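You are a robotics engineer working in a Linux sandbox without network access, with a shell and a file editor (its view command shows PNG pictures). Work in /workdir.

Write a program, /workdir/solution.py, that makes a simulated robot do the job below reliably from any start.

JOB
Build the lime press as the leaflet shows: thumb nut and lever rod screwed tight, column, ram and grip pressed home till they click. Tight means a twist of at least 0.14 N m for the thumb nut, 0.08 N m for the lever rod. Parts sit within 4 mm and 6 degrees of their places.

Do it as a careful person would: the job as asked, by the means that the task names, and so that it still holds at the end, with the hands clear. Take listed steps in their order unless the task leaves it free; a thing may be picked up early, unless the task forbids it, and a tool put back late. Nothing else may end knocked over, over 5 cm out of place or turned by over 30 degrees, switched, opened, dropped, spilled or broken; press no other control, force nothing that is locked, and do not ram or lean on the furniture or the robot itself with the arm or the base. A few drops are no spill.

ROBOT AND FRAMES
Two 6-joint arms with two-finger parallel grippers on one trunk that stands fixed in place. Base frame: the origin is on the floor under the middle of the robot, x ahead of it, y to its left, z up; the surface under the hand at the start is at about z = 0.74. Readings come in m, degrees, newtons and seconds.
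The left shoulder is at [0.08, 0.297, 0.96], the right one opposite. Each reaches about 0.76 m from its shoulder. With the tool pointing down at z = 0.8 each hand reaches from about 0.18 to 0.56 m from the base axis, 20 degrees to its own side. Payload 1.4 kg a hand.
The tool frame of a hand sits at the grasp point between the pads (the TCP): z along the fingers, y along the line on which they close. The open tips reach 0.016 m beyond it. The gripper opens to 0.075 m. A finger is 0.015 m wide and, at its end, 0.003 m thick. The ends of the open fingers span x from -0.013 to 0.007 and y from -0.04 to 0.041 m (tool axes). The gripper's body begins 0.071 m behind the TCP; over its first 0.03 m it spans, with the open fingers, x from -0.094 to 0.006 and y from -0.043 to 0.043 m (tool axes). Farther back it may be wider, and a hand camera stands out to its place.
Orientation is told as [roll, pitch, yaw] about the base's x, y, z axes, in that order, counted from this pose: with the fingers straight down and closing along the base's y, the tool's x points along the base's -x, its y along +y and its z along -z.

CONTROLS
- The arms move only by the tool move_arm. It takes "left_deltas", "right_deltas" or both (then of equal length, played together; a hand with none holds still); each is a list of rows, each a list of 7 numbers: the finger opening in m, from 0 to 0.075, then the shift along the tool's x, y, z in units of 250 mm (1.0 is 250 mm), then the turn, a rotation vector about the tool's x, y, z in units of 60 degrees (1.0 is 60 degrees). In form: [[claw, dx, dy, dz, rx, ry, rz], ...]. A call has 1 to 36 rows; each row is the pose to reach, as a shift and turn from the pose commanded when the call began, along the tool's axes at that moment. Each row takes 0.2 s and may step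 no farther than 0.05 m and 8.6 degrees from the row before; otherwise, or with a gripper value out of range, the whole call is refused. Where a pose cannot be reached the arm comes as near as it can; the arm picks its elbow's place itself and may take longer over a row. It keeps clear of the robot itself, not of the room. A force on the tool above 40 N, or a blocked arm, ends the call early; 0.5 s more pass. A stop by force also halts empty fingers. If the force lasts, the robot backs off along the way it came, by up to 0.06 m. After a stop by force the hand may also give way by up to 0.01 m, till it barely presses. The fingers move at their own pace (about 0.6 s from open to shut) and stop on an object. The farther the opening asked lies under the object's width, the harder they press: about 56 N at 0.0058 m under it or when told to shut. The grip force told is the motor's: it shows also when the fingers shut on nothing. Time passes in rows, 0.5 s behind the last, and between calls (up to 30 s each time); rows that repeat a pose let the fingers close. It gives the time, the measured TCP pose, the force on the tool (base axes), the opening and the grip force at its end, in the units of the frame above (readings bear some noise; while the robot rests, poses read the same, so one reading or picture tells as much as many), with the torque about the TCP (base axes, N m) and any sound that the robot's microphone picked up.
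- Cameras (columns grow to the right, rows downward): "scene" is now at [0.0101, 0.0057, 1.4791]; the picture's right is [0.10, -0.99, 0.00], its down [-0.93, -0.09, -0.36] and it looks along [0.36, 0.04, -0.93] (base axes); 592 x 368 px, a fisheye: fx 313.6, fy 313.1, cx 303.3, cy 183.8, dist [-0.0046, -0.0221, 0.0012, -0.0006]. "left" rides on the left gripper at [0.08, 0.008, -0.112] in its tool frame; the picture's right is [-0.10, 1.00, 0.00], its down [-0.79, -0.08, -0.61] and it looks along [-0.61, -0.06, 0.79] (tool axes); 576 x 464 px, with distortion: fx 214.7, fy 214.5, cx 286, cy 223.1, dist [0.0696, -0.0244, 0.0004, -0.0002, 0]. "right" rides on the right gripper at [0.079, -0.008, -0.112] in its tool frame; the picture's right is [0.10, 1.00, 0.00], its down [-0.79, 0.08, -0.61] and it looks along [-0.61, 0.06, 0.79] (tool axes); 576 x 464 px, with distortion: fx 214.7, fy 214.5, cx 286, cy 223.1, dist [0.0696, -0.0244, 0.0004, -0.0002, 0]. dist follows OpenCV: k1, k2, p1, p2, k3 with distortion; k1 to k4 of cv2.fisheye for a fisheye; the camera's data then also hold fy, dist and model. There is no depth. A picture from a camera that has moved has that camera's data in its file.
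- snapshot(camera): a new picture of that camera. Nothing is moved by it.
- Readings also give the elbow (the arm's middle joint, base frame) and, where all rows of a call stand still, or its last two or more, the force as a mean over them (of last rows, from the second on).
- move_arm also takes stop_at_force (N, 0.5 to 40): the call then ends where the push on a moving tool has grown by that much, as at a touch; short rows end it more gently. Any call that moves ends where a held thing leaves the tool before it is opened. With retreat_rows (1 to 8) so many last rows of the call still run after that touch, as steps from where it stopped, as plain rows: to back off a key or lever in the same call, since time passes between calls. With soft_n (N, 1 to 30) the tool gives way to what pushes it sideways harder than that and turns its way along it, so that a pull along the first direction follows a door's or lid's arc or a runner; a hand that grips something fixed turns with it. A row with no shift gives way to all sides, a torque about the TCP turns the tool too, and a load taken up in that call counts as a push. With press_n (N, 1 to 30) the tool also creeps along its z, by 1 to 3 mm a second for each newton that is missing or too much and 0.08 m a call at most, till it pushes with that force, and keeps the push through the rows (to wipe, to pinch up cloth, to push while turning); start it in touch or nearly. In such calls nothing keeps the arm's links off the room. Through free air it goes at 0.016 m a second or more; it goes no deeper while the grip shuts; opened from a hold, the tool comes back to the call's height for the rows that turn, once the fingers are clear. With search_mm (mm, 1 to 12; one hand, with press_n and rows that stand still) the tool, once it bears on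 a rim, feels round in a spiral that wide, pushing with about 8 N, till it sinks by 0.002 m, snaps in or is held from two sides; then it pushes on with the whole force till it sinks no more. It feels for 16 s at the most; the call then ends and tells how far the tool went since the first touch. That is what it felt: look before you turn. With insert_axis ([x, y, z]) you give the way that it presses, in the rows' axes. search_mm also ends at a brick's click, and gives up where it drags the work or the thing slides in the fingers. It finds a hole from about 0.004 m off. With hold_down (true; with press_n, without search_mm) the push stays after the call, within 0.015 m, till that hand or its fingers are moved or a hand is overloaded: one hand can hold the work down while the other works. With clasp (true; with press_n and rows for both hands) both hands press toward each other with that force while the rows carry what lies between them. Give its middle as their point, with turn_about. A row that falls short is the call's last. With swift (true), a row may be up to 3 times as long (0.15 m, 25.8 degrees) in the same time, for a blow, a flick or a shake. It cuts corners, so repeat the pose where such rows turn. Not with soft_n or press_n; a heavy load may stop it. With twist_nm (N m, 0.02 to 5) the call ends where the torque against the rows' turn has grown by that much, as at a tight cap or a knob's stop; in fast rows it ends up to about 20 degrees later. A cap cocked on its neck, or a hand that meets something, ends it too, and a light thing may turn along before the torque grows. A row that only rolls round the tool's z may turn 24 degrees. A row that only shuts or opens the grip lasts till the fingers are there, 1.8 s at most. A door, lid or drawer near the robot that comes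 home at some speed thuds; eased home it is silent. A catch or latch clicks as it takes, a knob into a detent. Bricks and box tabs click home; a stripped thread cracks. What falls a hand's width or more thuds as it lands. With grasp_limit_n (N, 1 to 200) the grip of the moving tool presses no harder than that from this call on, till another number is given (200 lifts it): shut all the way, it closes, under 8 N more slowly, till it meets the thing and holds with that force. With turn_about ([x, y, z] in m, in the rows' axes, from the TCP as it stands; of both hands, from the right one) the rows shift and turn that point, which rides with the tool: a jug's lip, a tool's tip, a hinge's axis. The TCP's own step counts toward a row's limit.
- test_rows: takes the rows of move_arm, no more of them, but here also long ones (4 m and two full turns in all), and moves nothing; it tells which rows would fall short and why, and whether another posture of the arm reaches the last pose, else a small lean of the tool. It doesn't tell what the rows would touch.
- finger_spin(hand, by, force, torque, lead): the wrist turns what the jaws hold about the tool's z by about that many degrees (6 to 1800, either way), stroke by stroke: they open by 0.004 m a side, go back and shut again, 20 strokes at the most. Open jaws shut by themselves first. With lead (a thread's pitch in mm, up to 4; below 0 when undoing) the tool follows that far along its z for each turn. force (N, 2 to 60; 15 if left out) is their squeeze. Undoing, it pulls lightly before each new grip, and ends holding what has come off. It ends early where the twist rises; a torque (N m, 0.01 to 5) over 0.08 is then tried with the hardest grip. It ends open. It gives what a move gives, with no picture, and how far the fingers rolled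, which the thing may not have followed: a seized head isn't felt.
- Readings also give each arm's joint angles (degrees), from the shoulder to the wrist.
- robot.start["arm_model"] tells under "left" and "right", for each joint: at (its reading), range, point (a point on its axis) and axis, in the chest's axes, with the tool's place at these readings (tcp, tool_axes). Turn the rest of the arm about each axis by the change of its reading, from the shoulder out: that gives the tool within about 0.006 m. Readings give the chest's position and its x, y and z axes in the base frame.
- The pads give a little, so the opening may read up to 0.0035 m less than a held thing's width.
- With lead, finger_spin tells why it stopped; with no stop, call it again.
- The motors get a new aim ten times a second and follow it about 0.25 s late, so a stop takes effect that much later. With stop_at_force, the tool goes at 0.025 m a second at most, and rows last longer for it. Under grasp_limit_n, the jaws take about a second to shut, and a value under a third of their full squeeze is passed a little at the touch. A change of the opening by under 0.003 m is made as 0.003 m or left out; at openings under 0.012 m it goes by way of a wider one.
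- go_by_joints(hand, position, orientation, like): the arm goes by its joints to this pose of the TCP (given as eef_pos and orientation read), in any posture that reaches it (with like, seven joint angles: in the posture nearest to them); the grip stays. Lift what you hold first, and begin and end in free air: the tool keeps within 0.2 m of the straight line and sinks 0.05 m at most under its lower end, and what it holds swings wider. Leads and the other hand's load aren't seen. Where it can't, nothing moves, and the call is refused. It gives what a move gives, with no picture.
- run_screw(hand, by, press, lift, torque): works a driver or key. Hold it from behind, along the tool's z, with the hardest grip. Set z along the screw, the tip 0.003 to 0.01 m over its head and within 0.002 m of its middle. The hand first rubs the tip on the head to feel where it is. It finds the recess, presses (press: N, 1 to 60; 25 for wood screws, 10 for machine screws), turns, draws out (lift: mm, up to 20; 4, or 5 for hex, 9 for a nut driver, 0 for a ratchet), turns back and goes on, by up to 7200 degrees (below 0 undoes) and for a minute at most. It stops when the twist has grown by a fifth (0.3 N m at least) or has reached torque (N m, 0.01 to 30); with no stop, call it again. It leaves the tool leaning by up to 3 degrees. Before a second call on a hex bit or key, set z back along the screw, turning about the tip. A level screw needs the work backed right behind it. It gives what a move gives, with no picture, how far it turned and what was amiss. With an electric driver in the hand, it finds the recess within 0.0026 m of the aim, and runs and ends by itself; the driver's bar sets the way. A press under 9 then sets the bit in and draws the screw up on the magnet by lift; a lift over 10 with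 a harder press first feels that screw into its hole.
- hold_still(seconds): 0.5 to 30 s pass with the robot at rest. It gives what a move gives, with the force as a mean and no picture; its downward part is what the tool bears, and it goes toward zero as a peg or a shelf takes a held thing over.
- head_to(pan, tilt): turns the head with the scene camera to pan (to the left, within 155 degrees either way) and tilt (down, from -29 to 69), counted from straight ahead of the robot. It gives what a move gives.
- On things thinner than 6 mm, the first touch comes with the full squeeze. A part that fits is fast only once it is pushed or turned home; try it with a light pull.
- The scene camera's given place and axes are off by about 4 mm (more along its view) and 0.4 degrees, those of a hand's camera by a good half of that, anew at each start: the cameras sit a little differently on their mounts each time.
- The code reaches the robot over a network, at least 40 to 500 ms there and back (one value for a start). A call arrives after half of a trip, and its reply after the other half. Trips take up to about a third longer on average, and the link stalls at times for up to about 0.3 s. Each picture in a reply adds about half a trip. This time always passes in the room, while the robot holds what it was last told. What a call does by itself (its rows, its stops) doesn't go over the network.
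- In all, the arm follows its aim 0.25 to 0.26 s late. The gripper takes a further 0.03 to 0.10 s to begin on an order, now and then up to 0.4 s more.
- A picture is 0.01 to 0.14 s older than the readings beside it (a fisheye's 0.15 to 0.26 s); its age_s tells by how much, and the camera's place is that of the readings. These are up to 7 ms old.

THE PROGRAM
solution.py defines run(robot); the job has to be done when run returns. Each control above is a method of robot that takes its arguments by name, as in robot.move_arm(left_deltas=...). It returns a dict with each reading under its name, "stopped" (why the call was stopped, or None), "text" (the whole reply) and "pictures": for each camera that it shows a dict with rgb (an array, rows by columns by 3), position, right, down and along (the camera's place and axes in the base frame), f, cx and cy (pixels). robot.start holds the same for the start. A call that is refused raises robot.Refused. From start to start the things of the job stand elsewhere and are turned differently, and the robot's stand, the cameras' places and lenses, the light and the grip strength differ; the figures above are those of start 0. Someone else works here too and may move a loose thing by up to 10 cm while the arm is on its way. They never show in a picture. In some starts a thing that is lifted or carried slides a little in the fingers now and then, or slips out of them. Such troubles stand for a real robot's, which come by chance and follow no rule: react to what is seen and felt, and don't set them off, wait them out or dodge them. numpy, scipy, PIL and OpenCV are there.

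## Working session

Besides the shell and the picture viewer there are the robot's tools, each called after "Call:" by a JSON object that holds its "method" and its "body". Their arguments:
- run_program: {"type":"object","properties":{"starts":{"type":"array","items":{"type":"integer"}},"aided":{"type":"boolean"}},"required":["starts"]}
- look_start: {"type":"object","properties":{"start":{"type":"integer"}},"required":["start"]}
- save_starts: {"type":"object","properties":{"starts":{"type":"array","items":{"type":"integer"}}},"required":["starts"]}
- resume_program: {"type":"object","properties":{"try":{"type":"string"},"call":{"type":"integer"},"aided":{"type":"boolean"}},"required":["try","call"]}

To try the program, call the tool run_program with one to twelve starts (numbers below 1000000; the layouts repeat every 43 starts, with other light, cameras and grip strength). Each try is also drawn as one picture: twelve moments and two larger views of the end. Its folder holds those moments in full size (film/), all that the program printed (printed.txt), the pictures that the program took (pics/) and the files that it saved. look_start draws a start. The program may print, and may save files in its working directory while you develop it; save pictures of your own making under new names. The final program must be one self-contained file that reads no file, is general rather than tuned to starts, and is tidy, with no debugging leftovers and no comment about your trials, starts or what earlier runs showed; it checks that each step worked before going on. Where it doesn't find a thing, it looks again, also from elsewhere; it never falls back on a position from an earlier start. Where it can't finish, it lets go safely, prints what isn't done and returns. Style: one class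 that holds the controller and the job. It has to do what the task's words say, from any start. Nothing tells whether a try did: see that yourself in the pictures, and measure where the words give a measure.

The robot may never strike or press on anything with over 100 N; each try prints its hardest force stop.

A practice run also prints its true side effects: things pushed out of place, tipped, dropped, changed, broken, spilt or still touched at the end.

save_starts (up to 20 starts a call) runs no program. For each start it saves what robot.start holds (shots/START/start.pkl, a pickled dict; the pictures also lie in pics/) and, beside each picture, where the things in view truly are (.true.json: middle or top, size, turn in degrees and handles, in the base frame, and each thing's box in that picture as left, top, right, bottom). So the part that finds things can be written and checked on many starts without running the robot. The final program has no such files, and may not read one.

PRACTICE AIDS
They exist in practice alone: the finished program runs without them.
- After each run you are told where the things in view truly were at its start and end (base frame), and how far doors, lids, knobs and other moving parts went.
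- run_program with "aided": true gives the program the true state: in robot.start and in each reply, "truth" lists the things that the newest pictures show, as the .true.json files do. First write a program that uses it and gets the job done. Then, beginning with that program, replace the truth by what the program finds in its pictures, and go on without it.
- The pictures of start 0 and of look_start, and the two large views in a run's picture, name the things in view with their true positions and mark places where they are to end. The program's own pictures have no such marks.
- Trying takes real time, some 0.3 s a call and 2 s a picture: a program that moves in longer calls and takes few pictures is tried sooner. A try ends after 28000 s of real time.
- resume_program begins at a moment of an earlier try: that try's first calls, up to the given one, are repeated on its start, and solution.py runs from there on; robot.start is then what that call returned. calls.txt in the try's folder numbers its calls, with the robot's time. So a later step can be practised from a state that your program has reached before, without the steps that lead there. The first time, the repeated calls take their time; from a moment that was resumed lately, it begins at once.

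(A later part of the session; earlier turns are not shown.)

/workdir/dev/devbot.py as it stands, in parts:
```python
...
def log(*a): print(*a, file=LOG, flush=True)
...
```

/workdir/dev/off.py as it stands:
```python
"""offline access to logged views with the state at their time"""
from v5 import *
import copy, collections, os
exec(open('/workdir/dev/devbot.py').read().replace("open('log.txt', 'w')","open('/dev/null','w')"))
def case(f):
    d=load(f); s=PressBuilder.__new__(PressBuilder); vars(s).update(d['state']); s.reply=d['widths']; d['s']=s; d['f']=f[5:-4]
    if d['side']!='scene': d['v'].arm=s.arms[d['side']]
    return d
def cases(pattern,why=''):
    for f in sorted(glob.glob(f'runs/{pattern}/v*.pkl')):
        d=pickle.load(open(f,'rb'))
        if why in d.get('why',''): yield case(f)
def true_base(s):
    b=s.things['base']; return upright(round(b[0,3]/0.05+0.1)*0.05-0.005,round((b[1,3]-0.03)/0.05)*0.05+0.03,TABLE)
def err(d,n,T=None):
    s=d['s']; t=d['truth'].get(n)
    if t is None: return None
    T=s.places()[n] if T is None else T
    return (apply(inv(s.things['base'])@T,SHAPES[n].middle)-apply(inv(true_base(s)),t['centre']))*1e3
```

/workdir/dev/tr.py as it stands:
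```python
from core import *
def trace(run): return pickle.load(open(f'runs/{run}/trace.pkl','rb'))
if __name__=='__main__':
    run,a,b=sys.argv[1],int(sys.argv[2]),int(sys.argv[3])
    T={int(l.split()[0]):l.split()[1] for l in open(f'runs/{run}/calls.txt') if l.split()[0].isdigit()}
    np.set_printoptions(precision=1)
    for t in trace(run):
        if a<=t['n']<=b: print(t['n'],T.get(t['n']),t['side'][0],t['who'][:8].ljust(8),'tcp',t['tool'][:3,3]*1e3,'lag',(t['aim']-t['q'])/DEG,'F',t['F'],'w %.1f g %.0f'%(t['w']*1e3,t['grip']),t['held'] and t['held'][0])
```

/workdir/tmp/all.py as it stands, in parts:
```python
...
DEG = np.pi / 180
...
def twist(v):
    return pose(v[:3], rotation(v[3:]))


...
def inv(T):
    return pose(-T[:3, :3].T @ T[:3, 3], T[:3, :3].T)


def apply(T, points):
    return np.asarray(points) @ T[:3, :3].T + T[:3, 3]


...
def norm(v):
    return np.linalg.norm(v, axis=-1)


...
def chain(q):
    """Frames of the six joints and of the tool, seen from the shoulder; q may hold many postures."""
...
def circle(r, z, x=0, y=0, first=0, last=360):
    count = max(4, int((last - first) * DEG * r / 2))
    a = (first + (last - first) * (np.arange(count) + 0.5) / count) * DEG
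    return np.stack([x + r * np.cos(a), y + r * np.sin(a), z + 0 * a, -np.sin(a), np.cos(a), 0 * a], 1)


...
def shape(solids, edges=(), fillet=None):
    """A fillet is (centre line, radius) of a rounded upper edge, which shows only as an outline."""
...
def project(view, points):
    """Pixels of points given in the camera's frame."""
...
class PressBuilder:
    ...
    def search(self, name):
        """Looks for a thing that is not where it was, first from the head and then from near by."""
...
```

```bash
cd /workdir && for s in 9 14; do echo == $s; grep -n "swing tight" runs/027_start$s/log.txt; grep -c crack runs/027_start$s/log.txt; python3 - <<E
import re
L=[l for l in open('runs/027_start$s/log.txt') if 'swing' in l]
idx=[i for i,l in enumerate(L) if 'tight' in l]
for i in idx:
    out=[]
    for l in L[i-12:i+18]:
        if 'tight' in l: out.append('TIGHT'); continue
        if 'regrip' in l: continue
        m=re.search(r'swing (\S+) h (\S+) \[(.*?)\] M (\S+).*\[(.*?)\] yaw (\S+) tilt',l)
        if m: out.append('%s/%s/%s/z%s/y%s'%(m[3].split()[5],m[2],m[4],m[5].split()[2],m[6]))
    print(' '.join(out))
E
done
```

```text
== 9
140:   swing tight
207:   swing tight
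0
-50.8/0.04/0.22/z-0.0/y150 -52.7/0.03/0.28/z-0.0/y148 -54.4/0.02/0.25/z-0.0/y147 -55.6/0.02/0.26/z-0.0/y145 -56.7/0.01/0.27/z-0.0/y144 -57.8/0.01/0.27/z-0.0/y143 -58.9/0.01/0.31/z-0.0/y142 -59.9/0.00/0.32/z-0.0/y141 -61.2/-0.00/0.28/z-0.0/y140 -62.7/-0.01/0.26/z-0.0/y138 -63.9/-0.01/0.37/z-0.0/y137 -65.3/-0.02/0.35/z-0.0/y136 TIGHT -66.3/-0.02/0.33/z-0.0/y135 -67.8/-0.02/0.31/z-0.0/y133 -0.6/-0.03/0.30/z-0.0/y132 -2.1/-0.03/0.31/z-0.0/y131 -3.0/-0.04/0.50/z-0.0/y131 -3.3/-0.04/0.51/z-0.0/y131 -3.8/-0.04/0.52/z-0.0/y131 -4.3/-0.04/0.50/z-0.0/y131 -4.7/-0.04/0.43/z-0.0/y131 -5.3/-0.04/0.44/z-0.0/y131 -5.9/-0.05/0.48/z-0.0/y131 -6.5/-0.05/0.42/z-0.0/y131 -7.2/-0.05/0.44/z-0.0/y131 -7.9/-0.05/0.43/z-0.0/y131 -35.0/2.38/0.11/z1.7/y-34 -35.0/2.17/0.06/z1.7/y265
1.5/0.21/0.01/z-0.3/y56 -6.2/0.19/0.05/z-0.3/y48 -13.8/0.16/0.05/z-0.3/y41 -21.5/0.13/0.12/z-0.3/y33 -29.2/0.11/0.09/z-1.3/y26 -34.6/0.09/0.12/z-1.3/y20 17.4/0.06/0.13/z-1.3/y12 10.0/0.04/0.20/z-1.3/y5 7.9/0.03/0.14/z-1.3/y3 5.7/0.02/0.19/z-0.3/y1 3.7/0.01/0.28/z-0.3/y-1 2.3/0.01/0.33/z-0.3/y-1 TIGHT 0.6/0.00/0.38/z-0.3/y-1 -1.1/-0.00/0.37/z-0.3/y-1 -2.9/-0.01/0.42/z-0.3/y-1 -4.4/-0.01/0.36/z-0.3/y-1 -6.1/-0.02/0.38/z-0.3/y-1 -7.7/-0.03/0.31/z-0.3/y-2 -9.7/-0.03/0.21/z-0.3/y-1 -12.0/-0.04/0.27/z-0.3/y-1 -13.8/-0.05/0.28/z-0.3/y-2 -15.6/-0.05/0.36/z-0.3/y-2 -17.3/-0.06/0.34/z-0.3/y-2 -19.1/-0.07/0.33/z-0.3/y-2 -20.6/-0.07/0.37/z0.7/y-2 -22.0/-0.08/0.39/z0.7/y-2
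== 14
150:   swing tight
226:   swing tight
0
-54.3/0.03/0.20/z-0.0/y214 -56.2/0.03/0.21/z-0.0/y212 -58.1/0.02/0.24/z-0.0/y210 -59.8/0.01/0.22/z-0.0/y208 -62.0/0.01/0.26/z-0.0/y206 -63.9/0.00/0.26/z-0.0/y204 -65.7/-0.01/0.24/z-0.0/y203 -67.7/-0.01/0.29/z-0.0/y201 32.8/-0.02/0.28/z-0.0/y198 31.6/-0.02/0.62/z-0.0/y197 31.5/-0.02/0.74/z-0.0/y197 TIGHT 31.5/-0.02/0.67/z-0.0/y197 31.5/-0.02/0.68/z-0.0/y197 31.5/-0.02/0.66/z-0.0/y197 31.5/-0.02/0.65/z-0.0/y197 31.5/-0.03/0.60/z-0.0/y197 31.2/-0.03/0.72/z-0.0/y197 31.1/-0.03/0.77/z-0.0/y197 31.1/-0.03/0.73/z-0.0/y197 31.0/-0.03/0.73/z-0.0/y197 30.9/-0.03/0.83/z-0.0/y197 30.7/-0.03/0.70/z-0.0/y197 30.6/-0.03/0.78/z-0.0/y197 30.4/-0.03/0.76/z-0.0/y197 30.4/-0.03/0.72/z-0.0/y197 -34.6/2.38/0.09/z2.7/y-50 -34.8/2.17/0.08/z1.7/y250 -34.7/1.96/0.07/z2.7/y191
-11.5/0.17/0.08/z-0.3/y41 -19.2/0.15/0.09/z-0.3/y34 -27.0/0.12/0.03/z-0.3/y26 -34.5/0.09/0.09/z-0.3/y18 17.5/0.07/0.11/z-0.3/y12 10.3/0.04/0.10/z-0.3/y4 3.0/0.02/0.11/z-0.3/y-3 -4.2/-0.01/0.16/z-0.3/y-10 -6.3/-0.01/0.19/z-0.3/y-12 -8.3/-0.02/0.13/z-0.3/y-14 -14.6/-0.04/0.45/z-0.3/y-18 -16.0/-0.05/0.50/z0.7/y-18 TIGHT -17.2/-0.05/0.53/z0.7/y-18 -18.2/-0.06/0.55/z0.7/y-19 -19.6/-0.06/0.56/z0.7/y-19 -20.7/-0.06/0.56/z0.7/y-19 -21.9/-0.07/0.46/z0.7/y-19 -23.3/-0.07/0.48/z0.7/y-19 -24.2/-0.08/0.56/z0.7/y-19 -25.3/-0.08/0.56/z0.7/y-19 -26.6/-0.09/0.53/z0.7/y-19 -28.1/-0.09/0.40/z0.7/y-19 -29.7/-0.10/0.46/z0.7/y-19 -30.8/-0.10/0.49/z0.7/y-19 -31.7/-0.10/0.50/z0.7/y-19 -32.5/-0.11/0.49/z0.7/y-19
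```

```bash
cd /workdir && cat > dev/sw.py <<'E'
import re,sys
for run in sys.argv[2:]:
    L=[l for l in open(f'runs/{run}/log.txt') if 'swing' in l]
    idx=[i for i,l in enumerate(L) if 'tight' in l]
    if not idx: continue
    i=idx[0]; out=[]
    for l in L[max(0,i-int(sys.argv[1])):i+6]:
        if 'tight' in l: out.append('TIGHT'); continue
        if 'regrip' in l: continue
        m=re.search(r'swing (\S+) h (\S+) \[(.*?)\] M (\S+) \[(.*?)\].*\[(.*?)\] yaw (\S+) tilt',l)
        if m: out.append('%.0f:%s(%s)'%(float(m[3].split()[5]),m[4],m[7]))
    print(run,' '.join(out))
E
python3 dev/sw.py 48 027_start9 027_start14 027_start12; grep -h "regrip hand" runs/027_start{9,14}/log.txt | head -12; grep -il "screw\|thread\|tight" runs/027_start9/* 2>/dev/null | head
```

```text
027_start9 -69:0.09(-45) -70:0.05(211) -69:0.06(106) -70:0.06(0) -70:0.07(256) -70:0.12(151) -69:0.06(46) -69:0.10(-58) -69:0.08(198) -70:0.09(92) -70:0.07(-12) -70:0.07(243) -69:0.07(134) -70:0.08(31) -70:0.05(-74) -69:0.09(180) -70:0.06(76) -70:0.08(-29) -70:0.07(225) 28:0.07(219) 20:0.07(212) 13:0.06(204) 5:0.05(197) -2:0.07(189) -10:0.05(182) -18:0.06(175) -25:0.06(167) -33:0.14(160) -40:0.18(153) -42:0.15(153) -44:0.11(153) -51:0.22(150) -53:0.28(148) -54:0.25(147) -56:0.26(145) -57:0.27(144) -58:0.27(143) -59:0.31(142) -60:0.32(141) -61:0.28(140) -63:0.26(138) -64:0.37(137) -65:0.35(136) TIGHT -66:0.33(135) -68:0.31(133) -1:0.30(132) -2:0.31(131)
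027_start14 -70:0.08(178) -70:0.04(74) -70:0.09(-32) -70:0.10(224) -70:0.06(121) -70:0.07(16) -69:0.12(-90) -70:0.07(167) -70:0.09(62) -70:0.07(-45) -70:0.10(211) -70:0.08(106) -70:0.09(0) -70:0.04(256) -70:0.08(152) -69:0.09(46) -70:0.08(-57) 28:0.09(-65) 20:0.05(-72) 12:0.10(-80) 5:0.11(-87) -2:0.12(266) -10:0.09(258) -17:0.05(251) -25:0.07(243) -32:0.04(236) -40:0.08(228) -47:0.13(221) -54:0.20(214) -56:0.21(212) -58:0.24(210) -60:0.22(208) -62:0.26(206) -64:0.26(204) -66:0.24(203) -68:0.29(201) 33:0.28(198) 32:0.62(197) 32:0.74(197) TIGHT 32:0.67(197) 32:0.68(197) 32:0.66(197) 32:0.65(197) 32:0.60(197)
027_start12 -70:0.07(0) -69:0.04(240) -69:0.07(125) -70:0.07(-1) -69:0.12(239) -69:0.04(122) -70:0.03(-2) -70:0.01(237) -69:0.06(119) -70:0.07(-2) -69:0.03(237) -69:0.06(119) -70:0.04(-2) -69:0.04(237) -69:0.07(120) -69:0.10(-1) -70:0.10(238) 43:0.03(231) 35:0.05(223) 27:0.01(215) 19:0.08(208) 11:0.06(200) 3:0.07(192) -4:0.06(184) -13:0.09(177) -21:0.07(169) -29:0.06(161) -37:0.08(153) -44:0.07(145) -52:0.09(137) -60:0.10(130) -68:0.11(123) 43:0.08(113) 35:0.08(105) 28:0.08(98) 20:0.20(91) 18:0.23(89) 16:0.24(86) 14:0.30(85) 12:0.31(83) 10:0.29(81) 8:0.29(79) 7:0.35(77) 7:0.57(77) TIGHT 6:0.70(77) 6:0.63(77) 6:0.65(77) 6:0.62(77) 6:0.61(77)
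   swing regrip hand error [0.8 -0.6 8.0 -0.3 -0.0 35.4] [-0.4 1.0 -0.0]
   swing regrip hand error [1.9 0.1 6.0 -0.3 -0.0 35.5] [-0.4 1.0 -0.1]
   swing regrip hand error [0.7 -1.1 5.2 -0.3 0.1 35.4] [-0.5 1.3 0.0]
   swing regrip hand error [1.6 -0.6 3.0 -0.2 -0.0 35.5] [-0.4 1.3 0.1]
   swing regrip hand error [1.2 -0.7 2.0 -0.1 0.1 35.3] [-0.5 1.2 -0.1]
   swing regrip hand error [0.7 -1.0 2.1 0.0 -0.1 35.3] [-0.6 1.0 -0.2]
   swing regrip hand error [0.6 -0.6 0.7 -0.2 -0.0 0.6] [0.1 1.4 -0.1]
   swing regrip hand error [1.5 0.4 -1.0 0.1 -1.5 25.2] [-1.1 3.5 0.8]
   swing regrip hand error [1.7 -0.2 -0.5 -0.1 -1.8 24.6] [-1.1 3.4 0.9]
   swing regrip hand error [2.0 1.5 -1.2 0.4 -2.0 25.0] [-1.2 3.3 1.1]
   swing regrip hand error [1.9 0.6 -0.1 -0.0 -2.0 24.8] [-1.1 3.3 0.8]
   swing regrip hand error [1.2 -0.8 7.4 0.2 -0.2 35.3] [-2.9 -0.2 -0.8]
runs/027_start9/log.txt
runs/027_start9/solution.py
runs/027_start9/state_column_77.pkl
runs/027_start9/state_columnin_66.pkl
runs/027_start9/state_cup_105.pkl
runs/027_start9/state_cupin_100.pkl
runs/027_start9/state_dome_246.pkl
runs/027_start9/state_domein_241.pkl
runs/027_start9/state_funnel_186.pkl
runs/027_start9/state_funnelin_180.pkl
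```

```bash
cd /workdir && grep -h "" /dev/null; for r in runs/02[467]_start*; do grep -E "HOLD|left the tool|thud|!!!" $r/log.txt | head -14 | cut -c1-190 | sed "s|^|${r:5} |"; done | head -120
```

```text
024_start0    HOLD 89 cup slid [14.7 0.1 26.8 -0.1 -0.9 0.0] error [1.0 0.3 0.5] 2 cu24/109 cu27/127 cu26/127 cu51/158 cu51/158
024_start0    HOLD 124 ring arm slid [0.0 -0.0 0.0 0.0 0.0 0.0] error [0.5 1.7 3.8] 2 ri51/347 ri50/346 ri50/346 ri50/346 ri27/357
024_start0    HOLD 129 ring arm slid [0.0 -0.0 0.0 0.0 0.0 0.0] error [-0.2 2.0 3.9] 2 ri48/347 ri49/346 ri49/346 ri49/346 ri23/358
024_start0    HOLD 189 strainer slid [12.1 0.9 23.1 -0.1 1.5 -0.2] error [-1.3 1.5 -26.3] 2 st40/138 st40/138 st40/138 st36/141 st51/145
024_start0    HOLD 195 strainer slid [0.7 -1.4 6.9 1.8 -0.3 -0.4] error [4.5 -0.6 -34.6] 2 st38/166 st46/145 st47/145 st36/156 st43/85
024_start0 !!! trouble 200 the strainer does not sit in its place
024_start0    HOLD 210 strainer slid [-0.0 0.0 -0.0 0.0 0.0 0.0] error [0.5 -0.3 -13.5] 39 st38/132 st31/141 st30/176 st13/120 st31/150
024_start0    HOLD 212 strainer slid [-0.0 0.0 -0.0 0.0 0.0 0.0] error [1.0 -0.6 -13.7] 37 st43/132 st31/150 st31/177 st18/115 st37/120
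024_start0    HOLD 217 strainer slid [-0.0 0.0 -0.0 0.0 0.0 0.0] error [0.0 0.2 -13.4] 37 st44/132 st32/146 st31/166 st29/143 st0/0
024_start0    HOLD 227 strainer slid [-0.0 -0.0 0.0 0.0 0.0 0.0] error [-1.3 0.3 -15.1] 43 st49/128 st47/123 st38/155 st52/93 st0/0
024_start0 !!! trouble 232 the strainer does not sit in its place
024_start0 !!! trouble 242 the fingers missed the strainer
024_start0 !!! trouble 252 the fingers missed the strainer
024_start0 !!! trouble 261 the fingers missed the strainer
024_start1    HOLD 96 cup slid [-0.0 -0.0 -0.0 0.0 0.0 0.0] error [5.0 -2.9 -1.5] 1 cu60/110 cu60/111 cu60/111 cu36/126 cu28/130
024_start1    HOLD 100 cup slid [-0.0 -0.0 -0.0 0.0 0.0 0.0] error [4.3 -2.4 -2.2] 0 cu63/111 cu63/111 cu63/111 cu32/121 cu34/100
024_start1    HOLD 131 ring arm slid [0.0 0.0 0.0 0.0 0.0 0.0] error [-0.3 1.5 3.9] 4 ri52/266 ri53/269 ri53/267 ri27/300 ri28/293
024_start1    HOLD 135 ring arm slid [0.0 0.0 0.0 0.0 0.0 0.0] error [0.1 0.9 4.1] 4 ri52/267 ri52/269 ri53/268 ri26/306 ri28/293
024_start1 !!! trouble 193 the funnel does not slide down
024_start1 !!! trouble 236 the funnel does not slide down
024_start1 !!! trouble 279 the funnel does not slide down
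024_start1 !!! trouble 314 the funnel does not slide down
024_start1    HOLD 328 funnel slid [0.0 0.0 0.0 0.0 0.0 0.0] error [0.9 -0.8 5.8] 1 fu67/105 fu70/106 fu44/139 fu45/155 fu48/102
024_start1    HOLD 334 funnel slid [0.0 -0.0 0.0 0.0 0.0 0.0] error [0.1 0.7 4.4] 1 fu62/110 fu62/110 fu35/119 fu37/138 fu45/109
024_start1    HOLD 363 strainer slid [15.7 0.9 19.9 -0.3 -3.3 -0.1] error [-1.7 0.9 -24.4] 1 st49/139 st49/140 st49/143 st48/114 st54/145
024_start1    HOLD 373 strainer slid [7.6 -1.2 25.1 1.3 -9.3 -0.6] error [9.0 3.9 -50.8] 5 st32/170 st55/145 st42/117 st57/53 st62/24
024_start1 !!! trouble 378 the strainer does not sit in its place
024_start1 !!! trouble 378 neither hand can bring the strainer to its place
024_start2    >> 125 ['stopped in row 7 (left hand): the held thing left the tool; the commanded pose is now the measured one']
024_start2 !!! trouble 126 the left arm fell short: stopped in row 7 (left hand): the held thing left the tool; the commanded pose is now the measured one
024_start2    HOLD 183 funnel slid [0.0 0.0 0.0 0.0 0.0 0.0] error [-2.3 -0.7 5.2] 0 fu53/143 fu53/143 fu53/143 fu31/152 fu35/165
024_start2    HOLD 187 funnel slid [0.0 0.0 0.0 0.0 0.0 0.0] error [-1.9 -1.0 4.7] 0 fu54/143 fu57/144 fu57/143 fu28/148 fu35/138
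024_start2    HOLD 231 strainer slid [10.6 -0.2 16.0 0.1 -4.0 -0.0] error [-2.6 -1.2 -19.0] 2 st41/109 st42/108 st44/134 st70/53 st0/0
024_start2 !!! trouble 236 the strainer does not sit in its place
024_start2 !!! trouble 252 the fingers missed the strainer
024_start2 !!! trouble 263 the fingers missed the strainer
024_start2 !!! trouble 269 the strainer is not where it was
024_start2 !!! trouble 278 neither hand can bring the strainer to its place
024_start2 !!! trouble 278 neither hand can bring the strainer to its place
024_start3 !!! trouble 88 the right arm fell short: a pose was out of reach
024_start3    HOLD 143 ring arm slid [0.0 -0.0 0.0 0.0 0.0 0.0] error [-1.2 4.5 0.3] 1 ri56/343 ri58/345 ri58/346 ri58/346 ri18/372
024_start3    HOLD 159 ring arm slid [0.0 0.0 0.0 0.0 0.0 0.0] error [-0.1 4.2 0.9] 1 ri46/257 ri45/259 ri45/256 ri18/287 ri20/294
024_start3 !!! trouble 231 the funnel does not slide down
024_start3 !!! trouble 272 the funnel does not slide down
024_start3 !!! trouble 306 the funnel does not slide down
024_start3 !!! trouble 344 the funnel does not slide down
024_start3 !!! trouble 381 the funnel does not slide down
024_start3 !!! trouble 419 the funnel does not slide down
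024_start5 !!! trouble 201 the funnel does not slide down
024_start5    HOLD 258 strainer slid [14.8 0.8 24.6 -0.2 2.7 -0.0] error [-2.5 0.2 -23.1] 6 st52/113 st37/132 st55/114 st41/137 st61/66
024_start5 !!! trouble 263 the strainer does not sit in its place
024_start5 !!! trouble 269 the strainer is not where it was
024_start5 !!! trouble 296 the strainer is nowhere to be seen
024_start5 !!! trouble 323 the strainer is nowhere to be seen
024_start5 !!! trouble 350 the strainer is nowhere to be seen
024_start5 !!! trouble 377 the strainer is nowhere to be seen
024_start8 !!! trouble 52 the holder is not where it was
024_start8 !!! trouble 203 the right arm fell short: a pose was out of reach
024_start8 !!! trouble 221 the right arm fell short: a pose was out of reach
024_start8    HOLD 261 strainer slid [16.0 -1.7 31.5 1.6 -2.4 -0.5] error [-0.5 -2.5 -35.3] 1 st41/138 st42/138 st43/138 st31/119 st48/145
024_start8    HOLD 265 strainer slid [13.5 0.0 20.4 -0.1 -0.3 0.1] error [-6.2 -1.0 -60.3] 2 st17/164 st22/135 st46/137 st48/136 st37/100
024_start8    HOLD 279 strainer slid [5.7 -0.7 24.6 0.8 -3.4 -0.3] error [2.2 -1.2 -86.9] 5 st37/112 st45/91 st42/71 st46/61 st46/59
024_start8 !!! trouble 284 the strainer does not sit in its place
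024_start8 !!! trouble 291 the strainer is not where it was
024_start8 !!! trouble 312 the strainer is not where it was
024_start8 !!! trouble 341 the strainer is nowhere to be seen
024_start8 !!! trouble 368 the strainer is nowhere to be seen
024_start8 !!! trouble 389 the strainer is not where it was
026_start0    HOLD 122 ring arm slid [0.0 0.0 0.0 0.0 0.0 0.0] error [0.1 0.1 5.0] 0 ri50/347 ri50/348 ri50/347 ri50/347 ri23/359
026_start0    HOLD 126 ring arm slid [0.0 0.0 0.0 0.0 0.0 0.0] error [-0.3 0.0 5.1] 0 ri50/347 ri50/348 ri50/347 ri50/347 ri29/356
026_start0    HOLD 609 rod slid [-0.1 0.2 0.1 -0.9 -7.4 0.4] error [0.5 -1.2 0.6] 1 ro46/73 ro53/65 ro53/65 ro38/90 ro29/114
026_start0    HOLD 736 grip slid [0.0 0.8 -0.9 -0.8 -7.0 0.4] error [-0.9 -0.3 1.5] 82 gr48/46 gr58/51 gr56/51 gr57/51
026_start1    HOLD 90 cup slid [0.0 -0.0 0.0 0.0 0.0 0.0] error [5.0 -3.3 -2.4] 1 cu65/108 cu66/106 cu65/106 cu28/122 cu31/119 cu35/120
026_start1    HOLD 94 cup slid [0.0 -0.0 0.0 0.0 0.0 0.0] error [4.5 -2.9 -1.8] 1 cu59/109 cu59/107 cu59/107 cu33/120 cu36/88 cu34/104
026_start1    HOLD 201 strainer slid [-2.9 -0.7 5.0 1.8 -1.6 -0.8] error [5.2 0.9 -3.2] 2 st51/84 st64/78 st65/77 st58/66
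026_start1    HOLD 449 rod slid [-0.0 -0.0 0.0 0.0 0.0 0.0] error [7.3 -3.7 0.8] 1 ro60/93 ro60/92 ro58/91 ro42/106 ro35/128
026_start1    HOLD 451 rod slid [-0.0 -0.0 0.0 0.0 0.0 0.0] error [2.8 -5.3 1.7] 2 ro63/92 ro66/92 ro56/86 ro38/106 ro32/124
026_start1    HOLD 455 rod slid [-0.0 -0.0 0.0 0.0 0.0 0.0] error [3.1 -5.4 2.9] 2 ro56/92 ro52/83 ro53/84 ro43/94 ro34/98
026_start2    >> 434 ['stopped in row 16 (right hand): the held thing left the tool; the commanded pose is now the measured one']
026_start2 !!! trouble 435 the right arm fell short: stopped in row 16 (right hand): the held thing left the tool; the commanded pose is now the measured one
026_start2 !!! trouble 464 the nut is nowhere to be seen
026_start2 !!! trouble 482 neither hand can bring the nut to its place
026_start2 !!! trouble 482 neither hand can bring the nut to its place
026_start2 !!! trouble 482 neither hand can bring the nut to its place
026_start2 !!! trouble 482 neither hand can bring the nut to its place
026_start3    HOLD 138 ring arm slid [0.0 0.0 0.0 0.0 0.0 0.0] error [0.7 3.7 1.4] 0 ri47/256 ri47/256 ri47/257
026_start3    HOLD 167 funnel slid [-0.0 0.3 -0.7 2.2 2.4 -1.1] error [0.0 2.6 1.3] 3 fu46/145 fu52/147 fu49/145 fu35/167
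026_start3 !!! trouble 217 the strainer does not sit in its place
026_start3    HOLD 234 strainer slid [-0.6 1.1 2.6 2.5 1.6 -1.4] error [0.4 0.7 -1.4] 7 st36/138 st45/139 st44/140 st25/170
026_start3 !!! trouble 290 the dome does not sit in its place
026_start3    HOLD 401 gear head slid [0.0 0.0 0.0 0.0 0.0 0.0] error [-0.0 0.1 4.1] 5 ge51/171 ge52/171 ge52/171 ge52/171 ge24/273 ge25/278
026_start3    HOLD 405 gear head slid [0.0 0.0 0.0 0.0 0.0 0.0] error [0.1 0.4 4.9] 5 ge50/171 ge52/170 ge51/171 ge35/177 ge31/210 ge26/282
026_start3 !!! trouble 581 the fingers lost the nut
026_start5    >> 127 ['stopped in row 6 (left hand): the held thing left the tool; the commanded pose is now the measured one']
026_start5 !!! trouble 128 the left arm fell short: stopped in row 6 (left hand): the held thing left the tool; the commanded pose is now the measured one
026_start5 !!! trouble 269 the fingers missed the dome
026_start5 !!! trouble 271 neither hand can bring the dome to its place
026_start5 !!! trouble 271 neither hand can bring the dome to its place
026_start5 !!! trouble 271 neither hand can bring the dome to its place
026_start5 !!! trouble 271 neither hand can bring the dome to its place
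026_start5 !!! trouble 271 neither hand can bring the dome to its place
026_start8 !!! trouble 244 the strainer does not sit in its place
026_start8 !!! trouble 247 neither hand can bring the strainer to its place
026_start8 !!! trouble 247 neither hand can bring the strainer to its place
026_start8 !!! trouble 247 neither hand can bring the strainer to its place
026_start8 !!! trouble 247 neither hand can bring the strainer to its place
026_start8 !!! trouble 247 neither hand can bring the strainer to its place
027_start12    HOLD 234 sleeve slid [-0.0 0.0 -0.0 0.0 0.0 0.0] error [0.2 1.3 3.9] 2 sl59/88 sl60/88 sl60/89 sl60/88 sl42/104 sl43/107
027_start12    HOLD 238 sleeve slid [-0.0 0.0 -0.0 0.0 0.0 0.0] error [-0.3 1.7 4.7] 2 sl55/88 sl56/88 sl56/89 sl56/89 sl40/107 sl29/102
027_start12    HOLD 577 rod slid [-0.5 -0.2 2.9 0.6 -1.9 -0.4] error [1.2 1.7 0.1] 1 ro54/92 ro54/83 ro63/87 ro39/92 ro35/106
027_start12    HOLD 748 grip slid [-6.8 0.7 15.1 -0.7 -19.4 0.5] error [1.9 10.0 -14.1] 88 gr43/58 gr47/61 gr61/61 gr54/59
027_start12    HOLD 750 grip slid [0.0 0.0 0.0 0.0 0.0 0.0] error [1.8 10.8 -14.2] 88 gr56/60 gr37/61
027_start12 !!! trouble 754 the right arm fell short: stopped in row 20 (right hand): the arm was blocked (forearm on something outside); the commanded pose is now the measured one
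027_start12    HOLD 759 grip slid [0.0 0.0 0.0 0.0 0.0 0.0] error [15.3 -3.0 7.1] 18 gr53/60 gr51/46 gr54/47 gr47/49 gr39/61 gr41/63
027_start12    HOLD 761 grip slid [1.3 0.0 2.5 -0.2 -3.7 0.3] error [17.8 -4.1 6.8] 18 gr53/60 gr60/60 gr53/46 gr57/45 gr38/59 gr40/58
027_start12 !!! trouble 778 the right arm fell short: a pose was out of reach
027_start12 !!! trouble 780 the right arm cannot reach that far
027_start12 !!! trouble 781 the right arm cannot reach that far
027_start12 !!! trouble 782 the right arm cannot reach that far
027_start12 !!! trouble 783 the right arm cannot reach that far
```

```bash
cd /workdir && cat dev/h1.py dev/p5.py; grep -h "^--- gear head" runs/02[67]_start*/log.txt | cut -c1-100; cat dev/v5.py | head -30
```

```text
from off import *
rng=np.random.default_rng(int(sys.argv[2]) if len(sys.argv)>2 else 0); st=collections.defaultdict(lambda:[0,0,0,0])
for d in cases(sys.argv[1]):
    if d['side']=='scene': continue
    s=d['s']; arm=s.arms[d['side']]
    if not arm.held or not any(w in d['why'] for w in('raise_load','bring','sight_load')): continue
    n=arm.held.name; e=err(d,n)
    if e is None or norm(e)>7 or d['truth'][n]['tilt']>7: continue
    if st[n][0]>45 and rng.random()<0.8: continue
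    P,C=arm.held.pose,arm.held.cov; mid=SHAPES[n].middle
    s.check_hold(arm,d['v']); m=norm(apply(arm.held.pose,mid)-apply(P,mid))*1e3; st[n][0]+=1
    if arm.held.pose is not P: print('false',d['f'],d['why'],n,'%.1f'%m,e,err(d,n)); st[n][1]+=m>3
    if 'sight_load' in d['why']: continue
    k=rng.uniform(0.005,0.025); g=s.tool(arm)[:3,:3].T@-UP*(1,0,1)
    arm.held.pose=twist([0,0,0,0,rng.normal(0,4*DEG),0])@shifted(P,-k*g); arm.held.cov=C
    if not is_pinched(SHAPES[n],arm.held.pose,s.width(arm)): continue
    s.check_hold(arm,d['v']); m=norm(apply(arm.held.pose,mid)-apply(P,mid))*1e3; st[n][2]+=1
    if m>4.5: print('missed',d['f'],n,'%.0f -> %.1f'%(k*1e3,m)); st[n][3]+=1
print(dict(st))
"""offline plans on surveyed layouts"""
from s4 import *
def world(k):
    f=f'tmp/world{k}.pkl'
    if os.path.exists(f): things=pickle.load(open(f,'rb')); s=Dev.__new__(Dev); vars(s).update(pickle.load(open(glob.glob(f'runs/022_start{k}/state_calib*')[0],'rb'))); s.things=things; s.racked=list(IN_HOLDER)
    else:
        s,v,V=state(k); s.racked=list(IN_HOLDER)
        for name in (*MATERIAL,'cup','strainer','dome','nut'): s.note(name,s.best_guess(name,s.guesses(v,name),V))
        pickle.dump(s.things,open(f,'wb'))
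    s.mishaps=[]; s.clutter=[(NEIGHBOURS,s.things['base'])]; s.reply={'left_gripper_width':.075,'right_gripper_width':.075}; return s
def plans(s):
    out=[]
    for n in PARTS:
        if n in s.things and n not in s.racked:
            b=s.plan(n,True)
            if b: s.things[n]=b.stop; out.append('early:'+n)
    for n in PARTS:
        if n in s.things:
            try:
                b=s.plan(n); out.append('%s%d%s%.0f'%(b.arm.side[0],b.take.pitch,'/' if b.stop is None else '*',b.score))
            except Trouble: out.append('--%s--'%n)
        else: out.append('?'+n)
        s.things[n]=s.seat(n); s.built.append(n); s.racked=[x for x in s.racked if x!=n]
    return out
if __name__=='__main__':
  for k in map(int,sys.argv[1:]):
    s=world(k); print('%2d'%k,' '.join('%-6s'%o for o in plans(s)),flush=True)
--- gear head  left (0, 0, 0) score 4.4 stop [280.9 164.4 740.0 0.0 -0.0 70.8] cpu 2.6 t 688.0
--- gear head  right (1, 25, 0) score 5.9 stop None cpu 0.1 t 730.2
--- gear head  left (1, 25, 0) score 6.0 stop None cpu 0.1 t 566.1
--- gear head  left (1, 45, 0) score 5.3 stop None cpu 0.0 t 562.4
--- gear head  left (1, 15, 180) score 3.5 stop [317.5 302.1 740.0 -0.0 0.0 -55.3] cpu 2.6 t 780.2
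--- gear head  left (1, 25, 0) score 5.0 stop None cpu 0.1 t 821.9
--- gear head  left (0, 15, 0) score 3.2 stop None cpu 0.0 t 508.4
--- gear head  left (0, -15, 0) score 4.2 stop [281.4 216.9 740.0 -0.0 -0.0 72.5] cpu 1.6 t 593.8
--- gear head  right (1, 25, 0) score 5.7 stop None cpu 0.1 t 634.8
--- gear head  right (1, 25, 0) score 5.7 stop None cpu 0.0 t 678.1
--- gear head  right (1, 25, 0) score 4.9 stop None cpu 0.1 t 697.8
--- gear head  right (1, 25, 0) score 4.9 stop None cpu 0.1 t 699.7
--- gear head  left (1, 45, 0) score 5.3 stop None cpu 0.0 t 755.9
--- gear head  left (1, 25, 0) score 5.3 stop None cpu 0.0 t 595.5
--- gear head  left (1, 25, 0) score 4.4 stop None cpu 0.1 t 610.0
--- gear head  right (1, 35, 0) score 4.9 stop None cpu 0.0 t 679.7
--- gear head  left (1, 25, 0) score 6.0 stop None cpu 0.0 t 580.1
from core import *
def load(f):
    d=pickle.load(open(f,'rb')); v=Record(**d['view']); r,g,b=cv2.split(cv2.GaussianBlur(v.rgb.astype(np.float32),(0,0),0.5)); v.tones=np.dstack([(r+g+b)/3,1.5*(g-r),r-b]); d['v']=v; return d
if __name__=='__main__':
    ims=[]
    for f,h in (('runs/013_start0/v0187.pkl','left'),('runs/011_start0/'+sorted(x for x in __import__('os').listdir('runs/011_start0') if x[0]=='v')[-1],'right')):
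        d=load(f); T,w,held=d['arms'][h]; P=apply(T,(-0.03,0,-0.05))
        E=[]
        for z in (-64,-71): E.append(np.vstack([line((-96,-44,z),(6,-44,z)),line((-96,44,z),(6,44,z)),line((-96,-44,z),(-96,44,z)),line((6,-44,z),(6,44,z))])[:,:3]*MM)
        ims.append(zoom(d['v'],P,0.13,560,1.8,[apply(T,e) for e in E]))
    cv2.imwrite('tmp/a.png',tile(ims,2))
```

```bash
cd /workdir && export OMP_NUM_THREADS=1 OPENBLAS_NUM_THREADS=1; grep -n -E "grip|leant|blocked" runs/027_start12/log.txt | sed -n 1,14p | cut -c1-220; python3 dev/tr.py 027_start12 747 756; cd dev; cat > t1.py <<'E'
from off import *
from tr import trace
d=case('runs/027_start12/v0750.pkl'); s=d['s']; arm=s.arms['right']
for t in trace('027_start12'):
    if 750<=t['n']<=754 and t['side']=='right':
        J=(arm.shoulder@chain(t['q']))[:,:3,3]; print(t['n'],t['q']/DEG,'\n',(J*1e3).round(0).tolist())
print({k:(T[:3,3]*1e3).round(0).tolist() for k,T in s.things.items() if k in('base','holder','leaflet','grip')})
E
cd ..; python3 dev/t1.py
```

```text
1:survey {'holder': '[1.7 -1.9 0.0]old', 'ring arm': '[2.3 0.8 -0.0]', 'gear head': '[-0.9 1.6 -0.0]', 'sleeve': '[1.5 0.5 -0.1]', 'grip': '[0.7 0.0 -0.4]', 'cup': '[-0.1 -0.2 -0.0]', 'strainer': '[-1.4 0.5 0.5]', 'dome'
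102:   swing regrip hand error [1.2 -0.6 2.2 0.3 -0.1 50.7] [-1.7 0.0 -0.1]
107:   swing regrip hand error [-0.0 -1.7 0.1 0.1 0.5 50.6] [-1.9 -0.6 -0.0]
125:   swing regrip hand error [1.2 -1.0 -0.3 -0.1 0.3 50.8] [-1.0 1.4 0.4]
179:   swing regrip hand error [0.1 -0.5 1.7 -0.1 -1.7 24.8] [0.4 -0.2 -0.1]
181:   swing regrip hand error [0.6 0.0 0.9 -0.3 -2.0 24.8] [0.2 0.2 -0.1]
183:   swing regrip hand error [1.0 0.3 0.9 -0.0 -2.0 24.8] [-0.1 0.0 -0.1]
185:   swing regrip hand error [0.4 -0.5 1.4 -0.0 -1.8 24.9] [0.2 0.2 -0.1]
192:   swing regrip hand error [0.7 -0.8 0.2 -0.2 -1.8 24.8] [-0.0 0.0 -0.1]
194:   swing regrip hand error [0.5 -0.7 0.0 -0.2 -1.9 24.7] [0.2 0.1 -0.0]
205:   swing regrip hand error [0.5 0.1 -1.1 0.0 -2.2 24.6] [0.2 -0.0 -0.0]
222:   swing regrip hand error [0.3 -0.5 -1.6 0.4 -1.8 -0.3] [0.4 0.3 0.1]
233:--- grip  right (1, 90, 0) score 3.9 stop None cpu 0.4 t 1228.5
234:   part 741 grip error [0.7 0.0 -0.4] -> [0.9 -0.2 -0.4] grip~0.73 grip~0.38
747 1255.2 r slide    tcp [356.2 -37.3 818.4] lag [-0.5 -0.9 -0.7  0.3  0.6 -0.2] F [-3.8, -2.1, -2.0] w 19.4 g 34 grip
749 1256.8 r slide    tcp [358.2 -37.5 840.8] lag [-0.4 -1.  -0.6  0.5  0.6 -0.3] F [2.2, 1.3, -2.2] w 19.4 g 35 grip
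751 1261.2 r travel   tcp [367.7 -44.  851.9] lag [2.  2.6 0.3 0.2 0.9 0.3] F [-0.5, -5.7, 3.0] w 19.4 g 34 grip
752 1263.4 r slide    tcp [376.3 -39.  827.1] lag [ 2.7  6.3  2.  -1.5  0.4 -0.3] F [0.8, -5.4, 8.9] w 19.4 g 34 grip
754 1269.3 r slide    tcp [377.9 -39.6 828.2] lag [-0.1  0.1 -0.2  0.2 -0.1 -0. ] F [1.7, 2.0, 1.3] w 19.4 g 34 grip
755 1270.3 r recover  tcp [378.1 -39.5 828. ] lag [-0.1  0.  -0.1  0.2 -0.1 -0. ] F [1.9, 1.9, 0.1] w 19.4 g 34 grip
756 1272.1 r slide    tcp [376.2 -39.8 865.8] lag [-0.2 -1.1 -0.8  0.6  0.1 -0.1] F [-0.6, -0.3, -2.0] w 19.4 g 35 grip
751 [ 45.52  57.67  52.51  84.69   9.88 -30.86] 
 [[60.0, -300.0, 960.0], [74.0, -286.0, 960.0], [230.0, -127.0, 1101.0], [406.0, 52.0, 1073.0], [392.0, 39.0, 1001.0], [392.0, 39.0, 1001.0], [374.0, -52.0, 857.0]]
752 [ 45.42  58.3   56.23  77.51  10.45 -30.95] 
 [[60.0, -300.0, 960.0], [74.0, -286.0, 960.0], [231.0, -126.0, 1099.0], [405.0, 51.0, 1052.0], [395.0, 40.0, 979.0], [395.0, 40.0, 979.0], [383.0, -47.0, 831.0]]
754 [ 44.99  58.15  56.05  77.53   9.87 -31.02] 
 [[60.0, -300.0, 960.0], [74.0, -286.0, 960.0], [233.0, -127.0, 1099.0], [408.0, 48.0, 1054.0], [397.0, 37.0, 981.0], [397.0, 37.0, 981.0], [384.0, -48.0, 832.0]]
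{'base': [391.0, 130.0, 740.0], 'leaflet': [611.0, 70.0, 740.0], 'holder': [455.0, -157.0, 740.0]}
```

```bash
cd /workdir && for n in cup "ring arm" funnel strainer dome sleeve "gear head"; do grep -h "seated $n " runs/02[67]_start*/log.txt | sed 's/ *seated//' | cut -c1-120 | awk '/False/ || /funnel|strainer|dome/'; done
```

```text
 funnel True [0.6 -2.0 -1.1 -1.6 -1.8 -0.7] true [0.0 -1.0 0.0] yaw 72 tilt 1 P51/371 fu54/137 P43/491 fu53/157
 funnel True [0.0 0.6 -0.8 -0.4 0.2 -1.2] true [0.0 0.0 0.0] yaw 50 tilt 1 P50/369 fu55/138 P51/339 fu49/189
 funnel True [0.3 -0.9 -1.5 -0.5 -0.5 1.0] true [0.0 0.0 0.0] yaw -59 tilt 1 P46/369 fu56/137 P50/484 fu45/157
 funnel True [0.7 0.9 -0.7 -0.8 -2.0 -0.5] true [0.0 0.0 0.0] yaw 59 tilt 1 P51/353 fu46/137 P59/346 fu60/164
 funnel True [0.3 -0.3 -0.6 0.7 -1.3 -0.5] true [0.0 0.0 0.0] yaw 75 tilt 1 P57/373 fu54/137 P59/493 fu64/167
 funnel True [-0.2 -0.3 -1.0 0.2 0.7 1.7] true [0.0 0.0 0.0] yaw -88 tilt 1 P47/388 fu50/138 P50/478 fu48/196
 funnel True [1.0 1.0 -0.5 -0.5 -1.0 -0.2] true [0.0 1.0 0.0] yaw 45 tilt 1 P46/366 fu47/138 P59/335 fu62/139
 funnel True [0.8 -0.6 -1.0 -2.3 -2.2 -0.1] true [0.0 1.0 0.0] yaw -75 tilt 1 P44/377 fu48/137 P57/491 fu47/154
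 funnel True [-0.7 1.2 0.3 -0.3 0.2 0.2] true [0.0 2.0 0.0] yaw 104 tilt 1 P47/333 fu50/138 P56/339 fu55/166
 funnel False [-0.5 -1.6 0.5 1.5 -12.9 0.4] true [0.0 -1.0 0.0] yaw -60 tilt 1 P49/385 fu36/146 P44/487 fu25/172
 funnel True [-0.0 -0.2 -0.3 0.0 -1.7 1.2] true [0.0 0.0 0.0] yaw 256 tilt 1 P47/379 fu48/137 P52/345 fu53/184
 funnel True [0.8 1.1 -1.1 -0.7 -0.3 -0.3] true [0.0 1.0 0.0] yaw 44 tilt 1 P51/285 fu48/138 P60/341 fu61/169
 strainer True [-1.9 0.5 -0.9 1.8 1.6 -0.7] true [-1.0 1.0 -0.8] yaw 75 tilt 1 P45/366 st40/154 P52/358 st52/108
 strainer True [-0.3 -0.7 -1.4 -1.2 -0.3 -1.4] true [-1.0 0.0 -0.8] yaw -28 tilt 1 P49/388 st51/127 P51/495 st46/162
 strainer True [-1.2 0.4 -1.3 2.5 1.7 1.1] true [-1.0 1.0 -0.8] yaw 81 tilt 1 P47/355 st44/160 P49/348 st43/108
 strainer False [-3.0 2.1 -0.0 4.8 1.0 -0.5] true [-1.0 0.0 -0.8] yaw -1 tilt 1 P49/374 st38/167 P58/360 st38/109
 strainer True [-0.7 0.2 -2.2 -2.3 -0.2 -0.5] true [-2.0 0.0 -0.8] yaw -1 tilt 1 P46/383 st41/145 P59/369 st37/169
 strainer True [-0.6 -1.0 -2.0 -0.4 0.9 -0.3] true [-1.0 -1.0 -0.8] yaw 255 tilt 1 P58/370 st49/151 P60/374 st46/154
 strainer False [-1.6 0.5 -0.4 5.4 -0.3 1.4] true [-1.0 -1.0 -0.8] yaw 31 tilt 1 P46/367 st43/145 P52/349 st39/103
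 strainer True [-1.5 2.1 0.0 3.5 0.6 0.0] true [-1.0 1.0 -0.8] yaw 218 tilt 1 P46/386 st42/160 P58/365 st49/111
 strainer True [-2.5 0.3 -2.4 0.0 1.7 -0.3] true [-1.0 1.0 -0.8] yaw -67 tilt 1 P53/350 st55/59 P51/348 st44/106
 strainer True [-0.2 1.3 -1.2 -1.1 0.5 -0.4] true [-1.0 1.0 -0.8] yaw -15 tilt 1 P53/385 st46/145 P53/376 st43/141
 strainer True [-1.2 -0.7 -1.4 -0.1 1.8 0.8] true [-1.0 0.0 -0.8] yaw 87 tilt 1 P48/349 st43/145 P48/377 st38/102
 strainer True [-0.1 3.2 -1.3 4.5 -0.0 0.3] true [0.0 2.0 -0.8] yaw 165 tilt 1 P49/388 st45/143 P58/362 st39/144
 dome True [-0.2 -0.7 -0.4 0.7 -0.7 -0.7] true [0.0 -1.0 -0.8] yaw 58 tilt 1 P52/409 do66/78 P47/383 do48/87
 dome True [2.0 0.9 -1.1 -1.4 -3.0 -1.6] true [0.0 2.0 -0.8] yaw 67 tilt 1 P40/345 do63/83 P45/492 do38/84
 dome True [-0.9 -0.4 -0.9 1.5 -1.3 0.9] true [-1.0 0.0 -0.8] yaw 186 tilt 1 P41/339 do65/83 P47/488 do54/86
 dome False [-3.0 1.9 -1.5 -0.9 -0.8 -0.5] true [-3.0 2.0 -0.8] yaw -70 tilt 1 P45/342 do51/83 P57/339 do53/85
 dome True [-0.5 1.8 -1.0 -1.4 -2.0 -0.2] true [-1.0 2.0 -0.8] yaw -84 tilt 1 P44/336 do57/83 P55/339 do50/85
 dome True [-1.6 1.1 -0.9 -0.5 -1.0 -0.1] true [-2.0 2.0 -0.8] yaw 234 tilt 1 P42/472 do50/83 P51/345 do48/84
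 dome True [-2.9 0.4 -1.5 -0.5 -0.7 -0.2] true [-3.0 1.0 -0.8] yaw 252 tilt 1 P44/429 do43/83 P49/406 do48/84
 dome True [-2.8 1.4 -1.3 -1.2 0.4 -1.1] true [-3.0 1.0 -0.8] yaw 236 tilt 1 P44/426 do48/85 P49/357 do46/85
 dome True [-0.1 0.5 -1.5 0.8 -2.5 0.8] true [-1.0 1.0 -0.8] yaw 152 tilt 1 P45/419 do54/83 P43/454 do35/84
 dome True [-0.6 1.8 -1.6 -0.0 -2.3 -0.0] true [-2.0 2.0 -0.8] yaw -50 tilt 1 P42/349 do63/83 P53/397 do51/85
 gear head False [-14.6 -5.6 1.2 3.5 7.9 1.5] true [-23.0 -5.0 -22.0] yaw -3 tilt 51 P36/261 ge21/282 P44/310 ge25/309 P
 gear head False [-13.2 -7.7 -2.2 -10.3 -0.9 -2.6] true [-29.0 -107.0 -155.0] yaw 243 tilt 90 P17/386 ge19/312 P12/344 g
```

```bash
cd /workdir && export OMP_NUM_THREADS=1 OPENBLAS_NUM_THREADS=1; grep -n -E ">> 75[0-9]" runs/027_start12/log.txt | cut -c1-300; ls runs/027_start12/ | grep -E "v07[45]"; cat > dev/t2.py <<'E'
from off import *
# arm seen by cameras with the link balls drawn
ims=[]
for f in sys.argv[1:]:
    d=case('runs/'+f+'.pkl'); s=d['s']; v=d['v']; im=cv2.resize(cv2.convertScaleAbs(v.rgb[...,::-1],alpha=1.4),None,fx=1.6,fy=1.6,interpolation=cv2.INTER_CUBIC)
    for arm in s.arms.values():
        J=(arm.shoulder@twist(arm.calibration[:6])@chain(arm.q+arm.calibration[6:12]))[:,:3,3]
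        for j in range(1,7):
            p=apply(inv(v.pose),J[j])
            if p[2]>0.05:
                c=project(v,p)*1.6; cv2.circle(im,tuple(c.astype(int)),3,(0,0,255),-1)
                if j<6:
                    a=np.linspace(0,6.3,40); e=p/norm(p); u=np.cross(e,[0,1,0]); u/=norm(u); w=np.cross(e,u)
                    cv2.polylines(im,[(project(v,p+0.045*(np.cos(a)[:,None]*u+np.sin(a)[:,None]*w))*1.6).astype(np.int32)],True,(0,255,255),1)
    ims.append(im)
cv2.imwrite('tmp/a.png',np.vstack([np.pad(i,((0,0),(0,max(x.shape[1] for x in ims)-i.shape[1]),(0,0))) for i in ims]))
E
python3 - <<'E'
import sys; sys.path.insert(0,'dev')
from off import *
for d in cases('027_start12'):
    n=int(d['f'].split('v')[-1])
    if n>735 or d['side']=='scene': print(n,d['side'],d['why'],end=' | ')
E
```

```text
237:   >> 751 ['the right forearm leant on something, up to 10 N']
238:   >> 752 ['the right forearm leant on something, up to 26 N']
239:   >> 753 ['the right forearm leant on something, up to 27 N', 'stopped in row 20 (right hand): the arm was blocked (forearm on something outside); the commanded pose is now the measured one']
v0741.pkl
v0748.pkl
v0750.pkl
v0759.pkl
9 scene survey survey | 45 scene survey survey | 736 right is_seated pictures | 737 left is_seated pictures | 741 right sight_part sight_part | 748 right take raise_load | 750 right take raise_load | 759 right fit_in bring | 761 right sight_load pictures | 773 left lower tell | 785 scene <module> run | 
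```

```bash
cd /workdir && export OMP_NUM_THREADS=1 OPENBLAS_NUM_THREADS=1; python3 dev/t2.py 027_start12/v0773 027_start12/v0785
```

```text
(no output)
```

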